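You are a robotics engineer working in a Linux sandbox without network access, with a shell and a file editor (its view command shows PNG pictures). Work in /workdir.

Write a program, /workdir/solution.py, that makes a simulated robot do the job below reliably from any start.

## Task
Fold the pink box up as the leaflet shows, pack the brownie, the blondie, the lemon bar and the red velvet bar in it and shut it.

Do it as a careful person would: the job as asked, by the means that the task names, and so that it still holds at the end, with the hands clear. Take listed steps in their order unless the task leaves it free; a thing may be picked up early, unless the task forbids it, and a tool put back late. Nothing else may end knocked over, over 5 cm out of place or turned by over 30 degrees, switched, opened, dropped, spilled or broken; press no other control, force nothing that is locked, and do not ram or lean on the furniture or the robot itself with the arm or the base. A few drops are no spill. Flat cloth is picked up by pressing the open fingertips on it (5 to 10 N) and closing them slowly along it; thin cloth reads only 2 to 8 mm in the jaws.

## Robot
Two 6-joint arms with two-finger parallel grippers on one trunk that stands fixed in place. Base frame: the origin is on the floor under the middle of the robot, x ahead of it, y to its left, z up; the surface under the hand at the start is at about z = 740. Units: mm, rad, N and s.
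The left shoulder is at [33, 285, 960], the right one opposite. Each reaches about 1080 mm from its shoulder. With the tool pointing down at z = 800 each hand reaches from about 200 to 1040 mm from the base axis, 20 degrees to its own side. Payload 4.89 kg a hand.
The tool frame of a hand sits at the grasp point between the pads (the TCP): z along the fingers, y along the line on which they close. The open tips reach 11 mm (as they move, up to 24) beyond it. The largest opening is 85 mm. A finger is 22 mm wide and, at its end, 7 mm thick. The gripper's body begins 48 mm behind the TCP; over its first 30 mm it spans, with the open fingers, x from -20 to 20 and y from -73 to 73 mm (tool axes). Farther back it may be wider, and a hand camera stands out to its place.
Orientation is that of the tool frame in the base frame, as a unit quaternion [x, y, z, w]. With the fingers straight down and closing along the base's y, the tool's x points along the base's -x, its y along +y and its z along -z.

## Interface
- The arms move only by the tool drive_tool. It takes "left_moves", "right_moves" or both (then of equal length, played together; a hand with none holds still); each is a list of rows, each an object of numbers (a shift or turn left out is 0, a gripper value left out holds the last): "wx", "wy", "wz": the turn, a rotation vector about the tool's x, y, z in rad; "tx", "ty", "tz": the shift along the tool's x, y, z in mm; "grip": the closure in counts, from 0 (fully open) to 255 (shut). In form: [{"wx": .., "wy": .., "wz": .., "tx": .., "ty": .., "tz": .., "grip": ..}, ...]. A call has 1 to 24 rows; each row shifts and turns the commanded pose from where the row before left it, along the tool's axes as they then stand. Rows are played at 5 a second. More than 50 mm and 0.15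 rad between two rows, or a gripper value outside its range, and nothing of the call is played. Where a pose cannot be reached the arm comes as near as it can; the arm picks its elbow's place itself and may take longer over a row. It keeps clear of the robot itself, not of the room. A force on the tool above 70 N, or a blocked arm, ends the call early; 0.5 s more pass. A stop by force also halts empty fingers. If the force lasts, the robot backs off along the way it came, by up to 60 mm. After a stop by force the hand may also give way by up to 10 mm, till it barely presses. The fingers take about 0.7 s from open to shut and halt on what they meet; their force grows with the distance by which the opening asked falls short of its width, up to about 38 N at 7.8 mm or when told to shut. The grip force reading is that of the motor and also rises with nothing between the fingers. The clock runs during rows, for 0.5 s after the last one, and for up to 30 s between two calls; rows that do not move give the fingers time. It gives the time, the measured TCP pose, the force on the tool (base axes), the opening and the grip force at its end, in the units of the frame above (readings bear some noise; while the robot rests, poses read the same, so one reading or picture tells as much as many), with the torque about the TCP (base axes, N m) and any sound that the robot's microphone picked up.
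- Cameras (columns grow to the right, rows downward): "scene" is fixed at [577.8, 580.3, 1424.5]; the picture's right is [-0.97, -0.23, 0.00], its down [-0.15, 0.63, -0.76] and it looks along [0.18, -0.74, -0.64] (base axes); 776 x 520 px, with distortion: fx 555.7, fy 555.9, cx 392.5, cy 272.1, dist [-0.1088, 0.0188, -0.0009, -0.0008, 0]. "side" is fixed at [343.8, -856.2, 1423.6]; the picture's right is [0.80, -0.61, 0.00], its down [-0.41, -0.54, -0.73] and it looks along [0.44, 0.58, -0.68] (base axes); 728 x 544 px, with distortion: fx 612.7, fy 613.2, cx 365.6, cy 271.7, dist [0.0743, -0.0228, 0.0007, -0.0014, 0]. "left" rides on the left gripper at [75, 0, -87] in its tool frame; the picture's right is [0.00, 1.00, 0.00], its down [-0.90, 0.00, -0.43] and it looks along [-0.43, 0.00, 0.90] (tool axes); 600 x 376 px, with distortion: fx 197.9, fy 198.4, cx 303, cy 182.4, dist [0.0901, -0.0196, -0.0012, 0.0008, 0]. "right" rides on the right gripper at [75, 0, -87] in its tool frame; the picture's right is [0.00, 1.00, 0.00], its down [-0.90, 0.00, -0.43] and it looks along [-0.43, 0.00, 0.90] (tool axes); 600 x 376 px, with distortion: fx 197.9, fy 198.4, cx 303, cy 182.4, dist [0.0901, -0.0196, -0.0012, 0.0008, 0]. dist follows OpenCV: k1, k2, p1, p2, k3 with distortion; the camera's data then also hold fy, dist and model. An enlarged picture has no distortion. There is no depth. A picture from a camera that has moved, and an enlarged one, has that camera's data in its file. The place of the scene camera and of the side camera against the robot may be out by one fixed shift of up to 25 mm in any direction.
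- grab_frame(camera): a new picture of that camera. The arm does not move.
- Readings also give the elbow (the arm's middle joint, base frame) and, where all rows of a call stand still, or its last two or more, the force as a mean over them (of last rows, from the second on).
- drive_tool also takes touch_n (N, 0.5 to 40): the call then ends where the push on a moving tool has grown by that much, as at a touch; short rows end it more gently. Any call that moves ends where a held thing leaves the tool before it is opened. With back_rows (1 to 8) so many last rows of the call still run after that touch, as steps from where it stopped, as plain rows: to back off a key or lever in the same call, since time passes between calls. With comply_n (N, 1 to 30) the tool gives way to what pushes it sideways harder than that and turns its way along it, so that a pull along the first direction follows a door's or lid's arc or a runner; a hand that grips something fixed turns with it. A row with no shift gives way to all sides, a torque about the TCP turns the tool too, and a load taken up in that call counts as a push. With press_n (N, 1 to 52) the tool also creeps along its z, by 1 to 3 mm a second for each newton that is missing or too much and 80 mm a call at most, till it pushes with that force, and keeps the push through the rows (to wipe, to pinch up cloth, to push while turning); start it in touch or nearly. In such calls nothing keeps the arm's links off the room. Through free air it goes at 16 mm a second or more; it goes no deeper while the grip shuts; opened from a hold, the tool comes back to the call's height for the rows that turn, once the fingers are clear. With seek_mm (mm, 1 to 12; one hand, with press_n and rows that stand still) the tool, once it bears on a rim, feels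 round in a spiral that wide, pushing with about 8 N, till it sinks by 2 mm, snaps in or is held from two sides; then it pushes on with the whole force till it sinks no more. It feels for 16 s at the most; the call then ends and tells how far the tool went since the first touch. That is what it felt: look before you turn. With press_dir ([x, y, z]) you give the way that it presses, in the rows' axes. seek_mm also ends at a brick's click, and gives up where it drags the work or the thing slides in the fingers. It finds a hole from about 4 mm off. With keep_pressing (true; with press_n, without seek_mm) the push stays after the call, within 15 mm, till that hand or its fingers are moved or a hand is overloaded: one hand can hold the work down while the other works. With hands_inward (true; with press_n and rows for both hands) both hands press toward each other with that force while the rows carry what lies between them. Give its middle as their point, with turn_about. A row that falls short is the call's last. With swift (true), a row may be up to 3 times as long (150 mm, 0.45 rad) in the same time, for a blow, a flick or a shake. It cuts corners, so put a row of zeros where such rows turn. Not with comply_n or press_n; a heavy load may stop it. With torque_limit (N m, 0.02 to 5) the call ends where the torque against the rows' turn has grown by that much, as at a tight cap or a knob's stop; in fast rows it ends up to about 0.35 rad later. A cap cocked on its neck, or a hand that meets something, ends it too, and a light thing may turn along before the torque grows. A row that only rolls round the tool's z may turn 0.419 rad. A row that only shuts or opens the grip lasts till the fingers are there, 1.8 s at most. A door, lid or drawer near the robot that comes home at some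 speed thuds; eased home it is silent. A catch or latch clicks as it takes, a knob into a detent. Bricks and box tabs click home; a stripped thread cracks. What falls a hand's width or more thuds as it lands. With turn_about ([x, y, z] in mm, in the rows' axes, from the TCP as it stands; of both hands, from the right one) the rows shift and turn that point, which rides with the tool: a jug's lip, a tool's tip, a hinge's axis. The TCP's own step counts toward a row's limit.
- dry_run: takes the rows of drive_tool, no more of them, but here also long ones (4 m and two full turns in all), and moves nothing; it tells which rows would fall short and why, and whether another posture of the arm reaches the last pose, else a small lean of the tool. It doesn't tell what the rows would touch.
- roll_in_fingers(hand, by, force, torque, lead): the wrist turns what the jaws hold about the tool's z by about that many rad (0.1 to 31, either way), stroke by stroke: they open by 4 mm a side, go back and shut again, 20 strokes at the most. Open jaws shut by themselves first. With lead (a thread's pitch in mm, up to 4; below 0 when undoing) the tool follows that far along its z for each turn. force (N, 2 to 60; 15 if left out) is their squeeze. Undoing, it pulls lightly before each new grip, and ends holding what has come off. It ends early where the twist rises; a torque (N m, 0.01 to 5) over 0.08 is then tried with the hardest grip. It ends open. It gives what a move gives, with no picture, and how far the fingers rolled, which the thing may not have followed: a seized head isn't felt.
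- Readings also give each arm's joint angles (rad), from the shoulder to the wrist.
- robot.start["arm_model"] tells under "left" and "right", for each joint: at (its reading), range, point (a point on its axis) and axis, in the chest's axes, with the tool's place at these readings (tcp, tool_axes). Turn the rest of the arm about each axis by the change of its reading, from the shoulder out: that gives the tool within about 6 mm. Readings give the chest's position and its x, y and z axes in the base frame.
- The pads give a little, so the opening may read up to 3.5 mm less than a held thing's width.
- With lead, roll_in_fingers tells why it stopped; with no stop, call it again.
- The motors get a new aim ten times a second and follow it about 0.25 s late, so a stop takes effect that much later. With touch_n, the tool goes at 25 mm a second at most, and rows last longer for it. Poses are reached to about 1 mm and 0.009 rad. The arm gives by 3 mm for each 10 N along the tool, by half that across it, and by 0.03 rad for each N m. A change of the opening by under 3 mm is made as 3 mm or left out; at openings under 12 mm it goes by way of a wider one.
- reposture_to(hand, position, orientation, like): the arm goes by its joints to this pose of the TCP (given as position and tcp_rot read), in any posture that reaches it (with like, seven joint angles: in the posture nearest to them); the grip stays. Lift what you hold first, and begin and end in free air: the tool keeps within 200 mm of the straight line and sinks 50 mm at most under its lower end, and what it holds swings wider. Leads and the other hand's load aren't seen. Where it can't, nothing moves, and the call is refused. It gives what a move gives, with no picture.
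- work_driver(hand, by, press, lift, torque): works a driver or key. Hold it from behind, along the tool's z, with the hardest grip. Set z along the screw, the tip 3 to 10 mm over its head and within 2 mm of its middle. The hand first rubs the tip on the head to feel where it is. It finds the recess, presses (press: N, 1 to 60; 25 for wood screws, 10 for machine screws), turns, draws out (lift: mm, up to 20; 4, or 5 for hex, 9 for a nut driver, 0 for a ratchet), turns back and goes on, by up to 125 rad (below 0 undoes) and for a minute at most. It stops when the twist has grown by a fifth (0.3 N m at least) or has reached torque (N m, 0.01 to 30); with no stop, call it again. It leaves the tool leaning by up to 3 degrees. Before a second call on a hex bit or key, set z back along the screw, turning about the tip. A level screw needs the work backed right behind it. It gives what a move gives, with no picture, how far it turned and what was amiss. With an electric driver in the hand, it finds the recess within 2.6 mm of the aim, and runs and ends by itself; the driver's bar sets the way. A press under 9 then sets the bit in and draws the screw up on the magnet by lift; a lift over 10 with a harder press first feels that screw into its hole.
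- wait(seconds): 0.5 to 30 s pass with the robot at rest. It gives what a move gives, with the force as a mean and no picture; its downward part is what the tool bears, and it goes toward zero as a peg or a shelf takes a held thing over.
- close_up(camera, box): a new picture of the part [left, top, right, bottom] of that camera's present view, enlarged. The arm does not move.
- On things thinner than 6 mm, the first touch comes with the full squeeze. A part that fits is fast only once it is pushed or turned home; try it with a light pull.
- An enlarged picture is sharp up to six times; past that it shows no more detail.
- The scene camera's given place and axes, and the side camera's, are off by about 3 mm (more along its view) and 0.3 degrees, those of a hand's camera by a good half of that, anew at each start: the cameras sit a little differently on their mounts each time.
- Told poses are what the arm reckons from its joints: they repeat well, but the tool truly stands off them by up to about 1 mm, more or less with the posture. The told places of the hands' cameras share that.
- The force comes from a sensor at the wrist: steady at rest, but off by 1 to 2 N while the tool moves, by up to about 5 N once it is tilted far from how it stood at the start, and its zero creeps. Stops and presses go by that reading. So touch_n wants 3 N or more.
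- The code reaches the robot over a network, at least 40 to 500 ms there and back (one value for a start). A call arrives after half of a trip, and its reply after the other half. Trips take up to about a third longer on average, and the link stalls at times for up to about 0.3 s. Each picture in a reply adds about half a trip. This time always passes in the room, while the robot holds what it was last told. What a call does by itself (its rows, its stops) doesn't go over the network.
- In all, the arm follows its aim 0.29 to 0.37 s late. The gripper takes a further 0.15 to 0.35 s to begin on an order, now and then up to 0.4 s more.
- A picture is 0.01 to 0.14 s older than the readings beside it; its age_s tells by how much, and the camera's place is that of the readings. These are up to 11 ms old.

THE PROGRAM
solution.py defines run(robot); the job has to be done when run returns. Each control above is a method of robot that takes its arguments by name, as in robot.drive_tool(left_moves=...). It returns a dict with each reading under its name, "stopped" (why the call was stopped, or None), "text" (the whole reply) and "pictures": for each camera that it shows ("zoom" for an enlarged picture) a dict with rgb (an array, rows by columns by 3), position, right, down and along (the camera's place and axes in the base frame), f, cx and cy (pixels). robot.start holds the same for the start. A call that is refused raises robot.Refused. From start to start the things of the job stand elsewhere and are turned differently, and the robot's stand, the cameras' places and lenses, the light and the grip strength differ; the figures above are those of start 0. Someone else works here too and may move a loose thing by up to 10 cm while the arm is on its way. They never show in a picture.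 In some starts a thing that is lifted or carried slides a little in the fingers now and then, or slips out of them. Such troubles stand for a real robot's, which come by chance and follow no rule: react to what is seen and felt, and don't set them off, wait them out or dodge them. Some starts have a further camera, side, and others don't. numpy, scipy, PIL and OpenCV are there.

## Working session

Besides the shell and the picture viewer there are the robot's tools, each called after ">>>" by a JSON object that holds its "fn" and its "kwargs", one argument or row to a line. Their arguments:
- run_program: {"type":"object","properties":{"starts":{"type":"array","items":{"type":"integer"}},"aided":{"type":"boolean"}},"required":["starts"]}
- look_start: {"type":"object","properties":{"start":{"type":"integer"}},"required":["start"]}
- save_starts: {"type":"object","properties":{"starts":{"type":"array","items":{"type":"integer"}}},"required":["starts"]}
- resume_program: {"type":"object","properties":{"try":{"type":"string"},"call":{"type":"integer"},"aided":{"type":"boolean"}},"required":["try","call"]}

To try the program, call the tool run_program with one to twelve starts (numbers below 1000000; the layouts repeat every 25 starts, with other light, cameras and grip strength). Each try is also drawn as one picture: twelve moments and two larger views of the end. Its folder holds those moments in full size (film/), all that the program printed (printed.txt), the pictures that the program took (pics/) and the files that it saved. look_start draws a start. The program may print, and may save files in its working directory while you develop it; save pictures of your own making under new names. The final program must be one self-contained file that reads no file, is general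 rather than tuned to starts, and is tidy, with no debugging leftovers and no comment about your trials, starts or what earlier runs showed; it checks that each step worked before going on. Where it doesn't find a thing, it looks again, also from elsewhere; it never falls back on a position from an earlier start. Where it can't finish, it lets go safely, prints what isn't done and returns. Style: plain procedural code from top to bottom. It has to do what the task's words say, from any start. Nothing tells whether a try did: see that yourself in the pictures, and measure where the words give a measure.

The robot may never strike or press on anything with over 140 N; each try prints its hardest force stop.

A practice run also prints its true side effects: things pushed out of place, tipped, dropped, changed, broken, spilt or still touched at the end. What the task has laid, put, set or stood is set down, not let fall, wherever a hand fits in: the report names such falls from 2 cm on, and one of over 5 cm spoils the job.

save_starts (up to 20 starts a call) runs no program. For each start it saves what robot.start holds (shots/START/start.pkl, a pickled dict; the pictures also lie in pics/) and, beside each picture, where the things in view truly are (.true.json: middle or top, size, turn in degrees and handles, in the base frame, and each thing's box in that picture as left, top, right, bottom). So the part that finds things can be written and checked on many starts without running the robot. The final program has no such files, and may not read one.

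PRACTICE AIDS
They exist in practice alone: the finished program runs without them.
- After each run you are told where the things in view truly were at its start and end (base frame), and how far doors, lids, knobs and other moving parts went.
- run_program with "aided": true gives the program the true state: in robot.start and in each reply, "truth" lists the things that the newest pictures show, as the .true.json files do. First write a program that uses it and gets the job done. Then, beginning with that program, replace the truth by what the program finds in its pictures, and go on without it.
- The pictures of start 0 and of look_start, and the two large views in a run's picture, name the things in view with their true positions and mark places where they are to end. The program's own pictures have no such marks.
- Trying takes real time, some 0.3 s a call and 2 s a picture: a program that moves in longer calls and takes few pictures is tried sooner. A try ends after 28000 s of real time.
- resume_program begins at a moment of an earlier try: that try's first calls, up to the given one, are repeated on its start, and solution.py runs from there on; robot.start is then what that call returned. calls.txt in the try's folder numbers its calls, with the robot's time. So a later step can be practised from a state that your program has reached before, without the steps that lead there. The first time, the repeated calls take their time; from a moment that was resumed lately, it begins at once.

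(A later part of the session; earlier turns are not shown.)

View /workdir/pics/m.png

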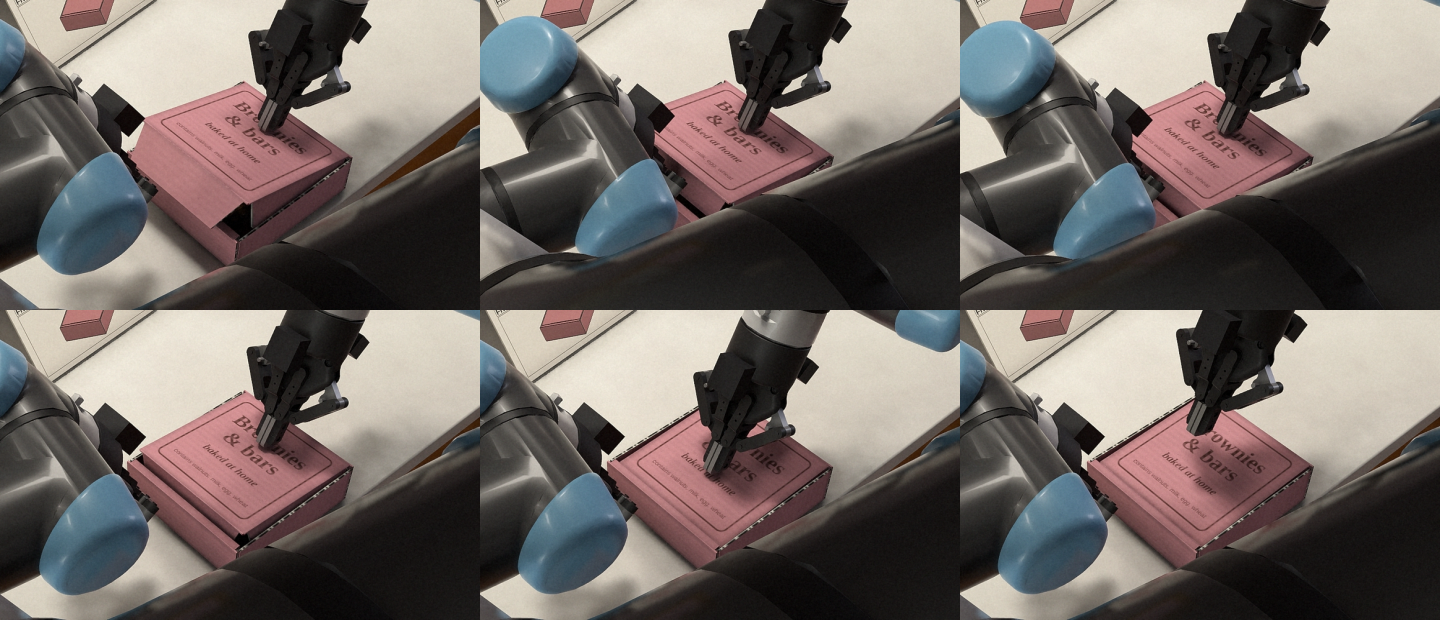

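```bash
cd /workdir && ls && wc -l dev/*.py && cat dev/lib.py
```

```text
b.py
b.sh
dev
fake.py
geo.py
lay.py
lay2.py
mont.py
ortho.py
pics
runs
shots
show.py
solution.py
start0
t1.py
   23 dev/e1.py
   35 dev/e2.py
   34 dev/e3.py
   66 dev/e4.py
   65 dev/e5.py
   50 dev/f1.py
    5 dev/f2.py
    3 dev/g1.py
    4 dev/k1.py
   17 dev/k2.py
   51 dev/kin.py
  151 dev/lib.py
  215 dev/ops.py
  215 dev/ops_v1.py
  934 total
import numpy as np, pickle, cv2, time
from scipy.spatial.transform import Rotation as Rot
np.set_printoptions(precision=1, suppress=True, linewidth=200)
HANDS = ('left', 'right')
class S: pass
RESUME = None
def sind(a): return np.sin(np.radians(a))
def cosd(a): return np.cos(np.radians(a))
def unit(v):
    v = np.asarray(v, float); return v / np.linalg.norm(v)
def rz(a): return Rot.from_euler('z', a, degrees=True).as_matrix()
def pose(p, R):
    T = np.eye(4); T[:3, :3] = R; T[:3, 3] = p
    return T
def rot(axis, deg): return Rot.from_rotvec(unit(axis) * np.radians(deg)).as_matrix()
def orient(q):
    return Rot.from_rotvec(np.radians([q[5], -q[4], 0])).as_matrix() @ rz(q[3]) @ np.diag([1., -1, -1])
def tcp(q):
    R = orient(q); return pose(q[:3] - 24 * R[:, 2], R)
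def measured(h):
    return pose(S.r[h + '_position'], Rot.from_quat(S.r[h + '_tcp_rot']).as_matrix())
def params(T, near=180):
    z = T[:3, 2]; a = np.degrees(np.arccos(np.clip(-z[2], -1, 1))); l = z[:2] / max(np.hypot(*z[:2]), 1e-9) * a
    x = Rot.from_rotvec(np.radians([l[1], -l[0], 0])).inv().apply(T[:3, 0])
    psi = np.degrees(np.arctan2(x[1], x[0]))
    return np.array([*(T[:3, 3] + 24 * z), near + (psi - near + 180) % 360 - 180, *l])
def P(u, v, z, turn=0, lean=(0, 0), off=(0, 0, 0), B=None):
    """shut tip (+off, tool axes) at box point"""
    B = S.B if B is None else B
    R = rz(B[2]); q = np.array([*(R @ [u, v, z] + [B[0], B[1], 740]), B[2] + turn, *(R[:2, :2] @ lean)])
    q[:3] -= orient(q) @ off
    return q
def up(q, dz): return q + [0, 0, dz, 0, 0, 0]
def atz(q, z): q = q.copy(); q[2] = 740 + z; return q
def force(h): return np.array(S.r[h + '_ft_force'])
def bf(h): return rz(S.B[2]).T @ force(h)
def btip(h, off=(0, 0, 0)):
    T = measured(h); return rz(S.B[2]).T @ (T[:3, 3] + T[:3, :3] @ (np.array(off) + [0, 0, 24]) - [S.B[0], S.B[1], 740])
def init(robot):
    S.robot = robot; S.r = robot.start; S.truth = {}
    S.cmd = {h: measured(h) for h in HANDS}
    S.q = {h: params(S.cmd[h]) for h in HANDS}
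    S.n = 0; S.key = int(robot.start['left_position'][0])
    S.cams = {}; S.log = {}
    if RESUME:
        for k, v in pickle.loads(bytes.fromhex(RESUME)).items(): setattr(S, k, v)
    note(robot.start)
def checkpoint():
    S.log[S.n] = pickle.dumps({k: v for k, v in vars(S).items() if k not in ('robot', 'r', 'log', 'cams') and not k.startswith('__')}).hex()
def run(robot):
    init(robot)
    try: main(robot)
    finally: pickle.dump(S.log, open('state.pkl', 'wb'))
def note(r):
    for t in r.get('truth') or []: S.truth[t['name']] = t
def extra(r):
    return [l for l in r['text'].split('\n') if not l.startswith(('left_', 'right_', 'chest', 'time')) and 'joints allow' not in l]
def call(name, **kw):
    t0 = time.time(); r = getattr(S.robot, name)(**kw); S.n += 1
    open('real.txt', 'a').write(f'{S.n} {name} {time.time()-t0:.1f} {r.get("time")} {extra(r)}\n')
    if 'left_position' in r: S.r = r
    if name == 'drive_tool':
        for l in extra(r):
            if any(w in l.lower() for w in ('click', 'thud', 'sound', 'heard', 'crack')): print(f'  [{S.n}] SOUND', l[:150])
    note(r)
    return r
def gap(A, B):
    return np.linalg.norm(A[:3, 3] - B[:3, 3]), Rot.from_matrix(A[:3, :3].T @ B[:3, :3]).magnitude()
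def row(A, B, g=None):
    D = np.linalg.inv(A) @ B
    w = Rot.from_matrix(D[:3, :3]).as_rotvec()
    r = dict(zip(('wx', 'wy', 'wz', 'tx', 'ty', 'tz'), map(float, (*w, *D[:3, 3]))))
    if g is not None: r['grip'] = float(g)
    return r
def rebase(h):
    S.cmd[h] = measured(h); S.q[h] = params(S.cmd[h], S.q[h][3])
def go(left=None, right=None, step=42, turn=8, grip=None, hold=0, fix=False, **opt):
    hold = max(hold, int(fix))
    paths = {h: (p if isinstance(p, list) else [p]) for h, p in (('left', left), ('right', right)) if p is not None}
    grip = grip or {}
    for h in grip:
        if h not in paths: paths[h] = [S.q[h]]
    N = max(len(p) for p in paths.values())
    seq = {h: [S.q[h]] for h in paths}
    for i in range(N):
        n = 1
        for h, p in paths.items():
            d = p[min(i, len(p) - 1)] - seq[h][-1]; a = np.linalg.norm(d[3:])
            n = max(n, int(np.ceil(max(np.linalg.norm(d[:3]) / step, (np.linalg.norm(d[:3]) + 0.42 * np.linalg.norm(d[4:])) / 47) - 1e-6)), int(np.ceil(a / turn - 1e-6)))
        for h, p in paths.items():
            A = seq[h][-1]
            seq[h] += [A + (p[min(i, len(p) - 1)] - A) * (k + 1) / n for k in range(n)]
    for h in seq: seq[h] += [seq[h][-1]] * hold
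    M = len(next(iter(seq.values()))) - 1
    for a in range(0, M, 24):
        b = min(a + 24, M); kw = {}
        for h, s in seq.items():
            T = [S.cmd[h]] + [tcp(q) for q in s[a + 1:b + 1]]
            kw[h + '_moves'] = [row(T[k], T[k + 1], grip.get(h)) for k in range(b - a)]
        r = call('drive_tool', **kw, **opt)
        for h in seq: S.q[h] = seq[h][b]; S.cmd[h] = tcp(S.q[h])
        short = [l for l in r['text'].split('\n') if 'short' in l or 'out of reach' in l or 'clear' in l]
        if short: print(f'  [{S.n}] SHORT', [s[:230] for s in short])
        if fix and b == M:
            for h in seq:
                e = measured(h)[:3, 3] - S.cmd[h][:3, 3]
                if np.abs(e).max() > 1: print(f'  [{S.n}] fix {h}', e)
                S.cmd[h] = measured(h)
        if r['stopped'] or short or 'press_n' in opt or 'comply_n' in opt:
            for h in (HANDS if r['stopped'] else seq): rebase(h)
        checkpoint()
        if r['stopped']:
            if 'touch_n' not in opt: print(f'  [{S.n}] stopped:', r['stopped'][:145])
            return r
        if short: raise RuntimeError('short')
    return r
def via(h, q, z=90):
    """waypoints: up, across, (not down)"""
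    a = S.q[h]
    return [atz(a, max(z, a[2] - 740)), atz(q, max(z, q[2] - 740))]
def boxframe():
    b = S.truth['pink box']
    return np.array([b['centre'][0], b['centre'][1], b['yaw'] % 360])
def project(pic, P):
    d = np.atleast_2d(P) - np.array(pic['position'])
    z = d @ np.array(pic['along']); x = d @ np.array(pic['right']) / z; y = d @ np.array(pic['down']) / z
    if pic.get('dist') is not None:
        k1, k2, p1, p2, k3 = pic['dist']; r2 = x * x + y * y; k = 1 + k1 * r2 + k2 * r2 ** 2 + k3 * r2 ** 3
        x, y = x * k + 2 * p1 * x * y + p2 * (r2 + 2 * x * x), y * k + p1 * (r2 + 2 * y * y) + 2 * p2 * x * y
    return np.column_stack([pic['f'] * x + pic['cx'], pic.get('fy', pic['f']) * y + pic['cy']])
def zoom_at(cam, Pt, half):
    if cam not in S.cams:
        S.cams[cam] = (S.robot.start.get('pictures') or {}).get(cam) or call('grab_frame', camera=cam)['pictures'][cam]
    pic = dict(S.cams[cam])
    if cam in HANDS:
        T = measured(cam); R = T[:3, :3]
        pic.update(position=T[:3, 3] + R @ [75, 0, -87], right=R @ [0, 1, 0], down=R @ [-.903, 0, -.43], along=R @ [-.43, 0, .903])
    H, W = pic['rgb'].shape[:2]
    c = project(pic, Pt)[0]
    k = pic['f'] * half / np.linalg.norm(np.array(Pt) - pic['position'])
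    box = [max(0, c[0] - k * W / H), max(0, c[1] - k), min(W, c[0] + k * W / H), min(H, c[1] + k)]
    return call('close_up', camera=cam, box=[int(v) for v in box])
SHORTN = {'left side': 'far', 'right side': 'near', 'left back ear': 'eFB', 'left front ear': 'eFF', 'right back ear': 'eNB', 'right front ear': 'eNF', 'front wall': 'h1', 'wall top': 'h2', 'inner wall': 'h3', 'back wall': 'back', 'lid': 'lid', 'left lid wing': 'wF', 'right lid wing': 'wN', 'lid flap': 'flap'}
def snap(tag='', cam='scene', half=150, at=(0, 0, 20)):
    r = zoom_at(cam, P(*at)[:3], half); checkpoint()
    a = {SHORTN.get(t['name'][9:], t['name']): t['now'] for t in r.get('truth', []) if 'now' in t and 'pink' in t['name'] and abs(t['now']) > 1.5}
    b = S.truth['pink box']
    print(f"<{S.n}> {tag} t{S.r['time']:.0f}", ' '.join(f'{k}={v:.0f}' for k, v in sorted(a.items())), [int(c) for c in b['centre']], b['yaw'], b['tilt'] or '', *[f"{h[0].upper()}F{np.round(bf(h)).astype(int)}" for h in HANDS])
    return a
def tipz(w): return np.sqrt(57.5 ** 2 - (w / 2 - 5.7) ** 2) - 33.2
def cnt(w): return round(float(np.interp(w, [0, 4.8, 18.5, 31.1, 45.1, 52.5, 65.1, 85.2], [255, 240, 200, 160, 120, 100, 60, 0])))
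```

```bash
cd /workdir && cat dev/ops.py && cat b.py && cat fake.py
```

```text
FACE = (-11, 0, 0)
def reach(h, q):
    d = q[:2] - (60, 420 if h == 'left' else -420); r = np.hypot(*d)
    q = q.copy(); q[4:] += d / r * max(0, r - 890 + 0.2 * (q[2] - 760)) / 4.5
    return q
def spot(u, v, turn=0, lean=(0, 0)):
    low = -np.sign(orient(P(u, v, 8, turn, lean))[2, 0])
    return P(u, v, 8, turn, lean, off=(11 * low * (np.hypot(*lean) > 15), 0, 0))
def bear(h, f):
    down = orient(S.q[h]).T @ [0, 0, -1]
    go(**{h: S.q[h]}, hold=5, press_n=f, press_dir=down.round(3).tolist(), keep_pressing=True)
def unbear(h, dz=38):
    go(**{h: up(S.q[h], dz)}, fix=True); rebase(h)
def shift(target):
    """pinch the bridge between the slots and slide the blank"""
    def G(B, z, dv=0, w=53): return P(0, -80.5 + dv, z, -90, (0, -40), off=(-11, 0, tipz(w) - 24), B=B)
    B = S.B
    go(right=via('right', G(B, 60)) + [G(B, 8, w=62)], grip={'right': cnt(62)})
    go(right=G(B, -4, w=62), step=2, touch_n=3); z = btip('right', (-11, 0, tipz(62) - 24))[2]; print('slot z', z, S.r['right_width'])
    go(right=G(B, z - 0.5), grip={'right': cnt(46)}, hold=4); print('pinch', S.r['right_width'], S.r['right_grip_force'], bf('right'))
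    path = [G(B + (target - B) * s, z + 0.3) for s in np.linspace(0, 1, 9)]
    r = go(right=path, step=20, turn=4)
    go(grip={'right': cnt(60)}, hold=2)
    go(right=up(S.q['right'], 70))
    S.B = target; snap('shifted', half=220)
    if not S.fake: S.B = boxframe()
    if r['stopped']: shift(target)
def edge_lift(h, n, c, c2, hinge, L, turn, face=-1, rest=20, overhang=False, top=48):
    n = np.array(n, float); t = np.array([0, 1] if n[0] else [1, 0]); F = (11 * face, 0, 0)
    def Q(d, z, c=c2): return P(*(n * d + t * c), z, turn, off=F)
    def arc(a, z0, c): return Q(hinge + L * cosd(a) + 3.5, z0 + L * sind(a), c)
    z0 = -12 if overhang else -0.3
    go(**{h: Q(hinge + L + 8, 18, c)}, fix=True)
    go(**{h: [Q(hinge + L + 8, 6, c), Q(hinge + L + 8, 2, c), Q(hinge + L + 7, z0, c)]}, step=20); print(' down', btip(h, F), bf(h))
    go(**{h: [arc(0, z0, c)] * 4 + [arc(a, z0, c) for a in np.linspace(0, 48 if overhang else 42, 9)[1:]]}, press_n=15 if overhang else 20, press_dir=[face, 0, 0])
    print(' pass 1', btip(h, F), bf(h))
    if overhang: return Q
    z0 = 2 - L * sind(rest - 4)
    go(**{h: [Q(hinge + L + 10, 36, c)]}, fix=True)
    go(**{h: [Q(hinge + L + 8, 10), arc(rest - 4, z0, c2)]}, step=25)
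    go(**{h: [arc(rest - 4, z0, c2)] * 3 + [arc(a, z0, c2) for a in np.linspace(rest - 4, top, 7)[1:]]}, press_n=12, press_dir=[face, 0, 0])
    print(' pass 2', btip(h, F), bf(h))
    return Q
def side(s, c, c2, over=170):
    Q = edge_lift('right', (s, 0), c, c2, 81.4, 52, 0, face=-s, overhang=s > 0)
    def on(a, r): return Q(81.4 + r * cosd(a) + 1.5 * sind(a), 1.5 + r * sind(a) - 1.5 * cosd(a))
    go(right=[Q(100, 28), Q(83, 32)] + [on(b, 42) for b in (110, 130, 145)] + [on(over - 12, 45), on(over, 45)], step=20, hold=S.dwell)
    a = snap(f'side {s} over'); assert S.fake or len(a) > 0
    go(right=[on(b, 42) for b in (145, 120, 90)] + [Q(100, 50), Q(110, 75)], step=25, fix=True)
def ear(h, s, e, top=160, turn=0):
    def E(a, r=42, z=22): return reach(h, P(s * (83 - r * sind(a) + 12 * cosd(a)), e * (83.2 + r * cosd(a) + 12 * sind(a)), z, turn))
    go(**{h: via(h, E(-62), 75) + [E(-62)] + [E(b) for b in np.linspace(-40, top, 11)] + [E(top), E(top - 25), E(top - 50), E(top - 80), E(top - 100), E(top - 100, z=80)]})
def sides():
    q = spot(-35, 0, 90, (0, 40))
    go(left=via('left', q, 60) + [q], right=via('right', P(150, 25, 60)) + [P(150, 25, 60)], grip={'left': 255, 'right': 255})
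    bear('left', 45)
    side(1, 25, 35); snap('near')
    go(right=[P(120, 100, 90), P(-120, 100, 90), P(-150, 50, 60)])
    unbear('left'); go(left=spot(20, -15, 90, (0, 40))); bear('left', 45)
    side(-1, 5, 50); a = snap('far'); assert S.fake or a.get('far', 0) > 60
    unbear('left')
def ears():
    q = spot(0, -112)
    go(left=via('left', q, 80) + [q]); bear('left', 25)
    ear('right', -1, 1); ear('right', 1, 1)
    unbear('left')
    q = spot(0, 112)
    go(right=via('right', q, 80) + [q], left=[atz(S.q['left'], 75)]); bear('right', 25)
    ear('left', -1, -1); ear('left', 1, -1); unbear('right', 90); snap('ears')
def front_lift():
    q = spot(0, 55, 90, (0, -10))
    go(right=via('right', q, 80) + [q], left=via('left', P(0, -215, 75, 90), 80) + [P(0, -215, 75, 90)])
    bear('right', 45)
    Q = edge_lift('left', (0, -1), 0, 0, 141, 53.3, 90, face=1, rest=13, top=55)
    go(left=[Q(160, 36), Q(140, 36)], step=15); snap('pushed', at=(0, -120, 40), half=110)
    go(left=Q(215, 40), fix=True); snap('front lifted', at=(0, -120, 40), half=110)
def shovel():
    def V(v, z): return P(0, v, z, 90, (0, 40), off=(11, 0, 0))
    go(left=[V(-205, 40), V(-200, 17), V(-180, 16.5), V(-162, 16.5), V(-153, 28), V(-140, 36)], step=15); snap('shovel', at=(0, -120, 40), half=110)
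    go(left=[V(-120, 38), V(-100, 38), V(-88, 38)], step=15, hold=1); snap('front up', at=(0, -80, 40), half=110)
    go(left=[V(-150, 38), V(-170, 90)], step=30); snap('front rest', at=(0, -80, 40), half=110)
def roll():
    def A(v, z, w=44):
        return P(0, v - w / 2, z, 0, off=(0, 0, tipz(w) - 24))
    k = dict(at=(0, -70, 30), half=90)
    go(left=[A(-165, 120), A(-165, 80)], grip={'left': cnt(44)})
    go(left=[A(-130, 80), A(-95, 85)], step=20); snap('up', **k)
    go(left=[A(-70, 78), A(-55, 64), A(-50, 54)], step=12); snap('over', **k)
    go(left=[A(-50, 40), A(-45, 34), A(-44, 25)], step=8); snap('down', **k)
    for w, z in ((34, 20), (24, 17), (16, 16), (6, 16)):
        go(left=A(-88 + max(w, 10), z, max(w, 10)), grip={'left': cnt(w)}, hold=3); snap(f"w{S.r['left_width']} f{S.r['left_grip_force']}", **k)
    go(grip={'left': cnt(40)}, hold=3); snap('let go', **k)
    go(left=A(-68, 90, 40)); snap('away', **k)
def carry():
    k = dict(at=(0, -100, 40), half=100)
    def C(a, dz=21): return P(0, -87.5 - 51 * cosd(a), 1.4 + 51 * sind(a) + dz)
    go(left=via('left', C(0), 85) + [C(0, 70)], grip={'left': cnt(50)}, fix=True)
    go(left=C(0), step=25)
    go(grip={'left': 255}, hold=3); snap(f"pinched w{S.r['left_width']}", **k)
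    go(left=[C(a) for a in range(10, 91, 10)], hold=2); snap(f"carried w{S.r['left_width']}", **k)
    go(grip={'left': cnt(44)}, hold=1)
    go(left=C(70, 75), fix=True); snap('released', **k)
def overbend(h, Q, hinge, over, r=34, dwell=10, tag=''):
    def on(a, r): return Q(hinge + r * cosd(a) + 1.5 * sind(a), 1.5 + r * sind(a) - 1.5 * cosd(a))
    way = [b for b in (110, 130, 145, 160) if b < over - 5]
    go(**{h: [Q(hinge + 18, 24), Q(hinge + 2, 26)] + [on(b, r) for b in way] + [on(over, r + 2)]}, step=20, hold=dwell)
    snap(tag + ' over', at=(0, 230, 20)); print('   ', btip(h))
    go(**{h: [on(b, r) for b in way[::-1] + [90]] + [Q(hinge + 20, 40), Q(hinge + 30, 75)]}, step=25, fix=True)
    snap(tag + ' rest', at=(0, 230, 20))
def wings():
    q = spot(-20, 205, 90, (0, 40))
    go(left=via('left', q, 100) + [atz(q, 30), q], right=via('right', P(150, 245, 100)) + [P(150, 245, 60)], grip={'left': 255, 'right': 255})
    bear('left', 45)
    Q = edge_lift('right', (1, 0), 245, 255, 77.2, 43.5, 0, face=-1, overhang=True)
    overbend('right', Q, 77.2, 178, tag='near wing')
    go(right=[P(110, 290, 90), P(-120, 290, 90), P(-140, 250, 60)])
    unbear('left'); go(left=spot(10, 205, 90, (0, 40))); bear('left', 45)
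    Q = edge_lift('right', (-1, 0), 235, 265, 77.2, 43.5, 0, face=1)
    overbend('right', Q, 77.2, 178, tag='far wing')
def flap(over):
    go(right=[P(-110, 290, 90), P(-60, 360, 90, 45), P(0, 360, 70, 90)])
    Q = edge_lift('right', (0, 1), 0, 0, 300.7, 43.3, 90, face=-1)
    overbend('right', Q, 300.7, over, tag='flap', dwell=4)
def drag(target):
    def G(B, z): return P(0, -83, z, B=B)
    go(left=G(S.B, 25), fix=True)
    go(grip={'left': 255}, hold=3); print('drag grip', S.r['left_width'])
    go(left=[G(S.B + (target - S.B) * s, 25.5) for s in np.linspace(0, 1, 5)], step=20, turn=4)
    go(grip={'left': cnt(30)}, hold=2)
    S.B = target; go(left=G(S.B, 80), fix=True); snap('dragged')
    if not S.fake: S.B = boxframe()
def lidpt(b, l, s, d):
    return 86.5 + 51.1 * cosd(b) + s * cosd(b + l) - d * sind(b + l), 1.4 + 51.1 * sind(b) + s * sind(b + l) + d * cosd(b + l)
def firm(s, top=168):
    def E(a, r=40, z=22): return reach('right', P(s * (78.6 - r * sind(a) + 12.4 * cosd(a)), 83.2 + r * cosd(a) + 7 * sind(a), z, 0))
    go(right=via('right', E(50), 75) + [E(50, z=60)], fix=True)
    go(right=[E(b) for b in np.linspace(50, top, 8)], hold=10); snap('ear over', at=(0, 60, 20))
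    go(right=[E(top - 25), E(top - 50), E(top - 80), E(top - 100), E(top - 100, z=80)]); snap('ear rest', at=(0, 60, 20))
def back():
    k = dict(at=(0, 100, 60), half=170)
    def W(b, l, d=17): return P(76, *lidpt(b, l, 34 + b / 45, d), -90, (0, b + l - 50))
    go(left=via('left', P(0, -83, 80), 100) + [P(0, -83, 80)], grip={'left': cnt(30)}, fix=True)
    go(left=P(0, -83, 25), step=20); go(grip={'left': 255}, hold=3)
    go(right=P(0, 300, 110, 0))
    firm(-1); firm(1)
    go(right=P(60, 150, 110, 0), grip={'left': cnt(30)})
    q = spot(-5, -25, -90, (0, 26))
    go(left=via('left', q, 80)); go(left=[atz(q, 40), q], grip={'left': 255})
    bear('left', 25)
    go(right=via('right', W(0, 0, 70), 110) + [W(0, 0, 70)], grip={'right': cnt(30)}, fix=True)
    go(right=W(0, 0), step=20); go(grip={'right': 255}, hold=3); print('wing grip', S.r['right_width'])
    go(right=[W(b, 0) for b in range(10, 31, 10)]); snap('back half', **k)
    go(right=[W(b, 0) for b in range(40, 61, 10)], hold=6); snap('back up', **k)
    go(right=W(30, 0))
    go(grip={'right': cnt(30)}, hold=2)
    go(right=W(30, 0, 80), fix=True); snap('back rest', **k)
    go(right=[P(120, 380, 250, -20), RR(370, 200), RR(360, 50)], grip={'right': 255}, fix=True)
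    go(right=[RR(260, 40)] + [RR(86.5 + 175 * cosd(a), 175 * sind(a)) for a in range(17, 90, 8)], step=30); snap('lid up', **k)
    go(right=LL(0), step=30, hold=5); snap('slid down', **k)
    go(right=[LL(12), LL(28)], step=20, hold=3); snap('lid crease', **k)
    go(right=[LL(0), RR(200, 70), RR(330, 100), RR(330, 220)], fix=True); unbear('left', 110); snap('open rest', **k)
def RR(v, z, lean=45): return P(0, v, z, 90, (0, -lean), off=FACE)
def LL(l, s=50): return RR(*lidpt(89, l, s, -1.5), np.interp(l, [20, 70], [45, 25]))
def cakeq(x, y, psi, z):
    return np.array([x, y, 740 + z - (24 - tipz(44)), psi, 0, 0])
def pack():
    for n, (u, v, t) in zip(('lemon bar', 'red velvet bar', 'brownie', 'blondie'), ((-43, -17, 0), (-17, 45, -90), (43, 19, 0), (17, -41, -90))):
        c = S.truth[n]; psi = 135 + (c['yaw'] - 135 + 45) % 90 - 45
        q = cakeq(*c['centre'][:2], psi, 12); q = reach('left', q) if np.hypot(q[0] - 60, q[1] - 420) > 900 else q
        if np.hypot(*q[4:]) > 0:
            x = np.array([cosd(psi), sind(psi)]); q[4:] = x * np.sign(x @ q[4:]) * 12
        go(left=via('left', q, 85) + [atz(q, 45)], grip={'left': cnt(62)}, fix=True)
        go(left=q, step=20); go(grip={'left': 123}, hold=3); print(n, S.r['left_width'], S.r['left_grip_force'])
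        p = P(u, v, 0, t); p[2] = q[2] + 3; p[4:] = (rz(p[3] - psi)[:2, :2] @ q[4:])
        go(left=[atz(q, 78), atz(p, 78)], step=35, fix=True); print('  carried', S.r['left_width'], S.r['left_grip_force'], bf('left'))
        go(left=[up(p, 10), p], step=15); print('  down', bf('left'))
        go(grip={'left': cnt(52)}, hold=2); print('  open', bf('left'))
        go(left=atz(p, 85), step=25); snap(n); c = S.truth[n]; print('  at', rz(S.B[2]).T @ (np.array(c['centre']) - [*S.B[:2], 740]), c['yaw'])
def shut():
    k = dict(at=(0, 0, 60), half=170)
    def R(v, z, lean=45): return P(0, v, z, 90, (0, -lean), off=FACE)
    def L(l, s=50): return R(*lidpt(89, l, s, -1.5), np.interp(l, [20, 70], [45, 25]))
    def T(v, z): return P(0, v, z, -90, (0, 20), off=FACE)
    go(left=via('left', T(-110, 35), 100) + [T(-110, 35)], right=[R(370, 200), R(350, 55)], grip={'left': 255, 'right': 255}, fix=True)
    go(left=T(-89, 35), right=R(260, 55))
    go(right=[R(86.5 + 175 * cosd(a), 175 * sind(a)) for a in range(25, 90, 8)], step=30); snap('lid up', **k)
    go(right=L(0), step=30); snap('slid down', **k)
    go(right=[L(l) for l in (15, 30, 45, 55)], step=20); snap('wings in', **k)
    go(right=[L(l) for l in (64, 71)], step=20); snap('low', **k)
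    go(left=[T(-95, 57), T(-77, 57)], step=10); snap('tucked', **k)
    go(right=[L(l) for l in (76, 81, 86)], step=3); snap('entered', **k)
    go(left=[T(-110, 60), T(-130, 100)])
    go(right=L(110), step=3, touch_n=15); snap('pressed', **k)
    call('wait', seconds=3)
    go(right=up(S.q['right'], 60), step=10); snap('free', **k)
    call('wait', seconds=5); snap('later', **k)
def tuck():
    k = dict(at=(0, 0, 60), half=170)
    def O(w, s=62): return RR(87 - s * cosd(w) + 1.5 * sind(w), 52.5 + s * sind(w) + 1.5 * cosd(w), 25)
    def om():
        p = btip('right', FACE); return np.degrees(np.arctan2(p[2] - 54, 87 - p[1]))
    def T(v, z): return P(0, v, z, -90, (0, 30), off=FACE)
    go(right=O(40), step=10)
    go(left=[T(-125, 50), T(-130, 110)], right=[O(30), O(17)], step=20, hold=1); w = om(); print('omega', w)
    snap('low', **k)
    F = np.array([87 - 163 * cosd(w), 52.5 + 163 * sind(w)])
    def A(a, r=30): return T(*(F + [-r * cosd(a) - 1.4 * sind(a), -r * sind(a) + 1.4 * cosd(a)]))
    go(left=[A(10), A(35), A(50), A(65), A(78), A(90)], step=10, hold=1); snap('tucked', **k); print(om(), btip('left', FACE))
    go(right=O(10), left=T(-73, F[1] - 32), step=3); snap('entered', **k); print(om())
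    go(left=[T(-110, 75), T(-130, 100)]); snap('left away', **k)
    go(right=[O(5, 80), O(3, 110)], step=15)
    go(right=O(-6, 110), step=3, touch_n=12); snap('pressed', **k)
    call('wait', seconds=3)
    go(right=up(S.q['right'], 60), step=10); snap('free', **k)
    call('wait', seconds=5); snap('later', **k)
import sys, pickle, glob
args=sys.argv[1:]
res=None
if args[0]=='-r':
    d=glob.glob(f'/workdir/runs/{int(args[1]):03d}_*')[0]; res=pickle.load(open(d+'/state.pkl','rb'))[int(args[2])]; args=args[3:]
s=''.join(open(f).read() for f in ['/workdir/dev/lib.py']+args)
if res: s=s.replace('RESUME = None','RESUME = '+repr(res))
open('/workdir/solution.py','w').write(s)
compile(s,'solution.py','exec')
"""kinematic dry run of solution.py: reach, joint limits, clearance between the arms"""
import sys, pickle, json, glob, numpy as np, runpy, os
sys.path.insert(0, '/workdir/dev'); import kin
from scipy.spatial.transform import Rotation as Rot
class Fake:
    class Refused(Exception): pass
    def __init__(s, n, box=None):
        s.start = d = pickle.load(open(f'/workdir/shots/{n}/start.pkl', 'rb')); T = {}
        for f in glob.glob(f'/workdir/shots/{n}/pics/*.true.json'):
            for t in json.load(open(f))['things']: T[t['name']] = t
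        if box: T['pink box'].update(centre=[box[0], box[1], 741], yaw=box[2])
        d['truth'] = s.truth = list(T.values())
        s.q = {h: np.array(d[h + '_joint angles'])[kin.J] for h in ('left', 'right')}
        s.T = {}; s.w = {'left': 85.2, 'right': 85.2}; s.t = 0; s.n = 0; s.verbose = True; s.worst = (999,)
        for h in s.q:
            T = np.eye(4); T[:3, :3] = Rot.from_quat(d[h + '_tcp_rot']).as_matrix(); T[:3, 3] = d[h + '_position']; s.T[h] = T
    def reply(s):
        r = dict(time=s.t, stopped=None, text='', truth=s.truth, pictures={})
        for h in s.q:
            r.update({h + '_position': s.T[h][:3, 3].tolist(), h + '_tcp_rot': Rot.from_matrix(s.T[h][:3, :3]).as_quat().tolist(), h + '_ft_force': [0, 0, 0], h + '_ft_torque': [0, 0, 0], h + '_width': s.w[h], h + '_grip_force': 0})
        return r
    def drive_tool(s, left_moves=None, right_moves=None, **kw):
        s.n += 1; M = {h: m for h, m in (('left', left_moves), ('right', right_moves)) if m}
        N = len(next(iter(M.values()))); assert 1 <= N <= 24; s.t += N * .2 + .8
        msg = {}; best = (999,); k = 3 if kw.get('swift') else 1
        for i in range(N):
            for h, m in M.items():
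                r = m[i]; w = np.array([r.get(k, 0) for k in ('wx', 'wy', 'wz')]); t = np.array([r.get(k, 0) for k in ('tx', 'ty', 'tz')])
                if np.linalg.norm(t) > 50 * k or (np.linalg.norm(w) > .15 * k and not (np.linalg.norm(t) < 1e-3 and np.linalg.norm(w[:2]) < 1e-6 and abs(w[2]) < .419)): msg[h + ' ROW TOO LONG'] = (i, np.linalg.norm(t).round(), np.linalg.norm(w).round(3))
                D = np.eye(4); D[:3, :3] = Rot.from_rotvec(w).as_matrix(); D[:3, 3] = t; s.T[h] = s.T[h] @ D
                if 'grip' in r: s.w[h] = float(np.interp(r['grip'], [0, 60, 100, 120, 160, 200, 240, 255], [85.2, 65.1, 52.5, 45.1, 31.1, 18.5, 4.8, 0]))
                s.q[h], e = kin.ik(h, s.T[h], s.q[h])
                L = kin.lim(h); mar = np.minimum(s.q[h] - L[:, 0], L[:, 1] - s.q[h])
                if e > 1: msg[h + ' SHORT'] = (i, round(e), s.T[h][:3, 3].round().tolist())
                for j in range(6):
                    if mar[j] < (0.25 if j == 2 else 0.1): msg[f'{h} j{j+1}'] = (i, round(mar[j], 2))
            C = {h: kin.caps(h, s.q[h], s.w[h]) for h in s.q}
            best = min(best, (*kin.clear(C['left'], C['right']), i))
        if best[0] < 25: msg['clear'] = (round(best[0]), *best[1:])
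        s.worst = min(s.worst, best)
        if msg: print(f'   FAKE call {s.n}', msg)
        return s.reply()
    def close_up(s, **kw): s.n += 1; return s.reply()
    def wait(s, **kw): s.n += 1; return s.reply()
    def grab_frame(s, camera): s.n += 1; r = s.reply(); r['pictures'] = {camera: s.start['pictures'][camera]}; return r
if __name__ == '__main__':
    os.makedirs('/tmp/fk', exist_ok=True); os.chdir('/tmp/fk')
    for a in sys.argv[1:]:
        a = [float(x) for x in a.split(',')]; print('== start', a)
        f = Fake(int(a[0]), a[1:] or None); runpy.run_path('/workdir/solution.py')['run'](f); print('time', round(f.t), 'worst', f.worst)
```

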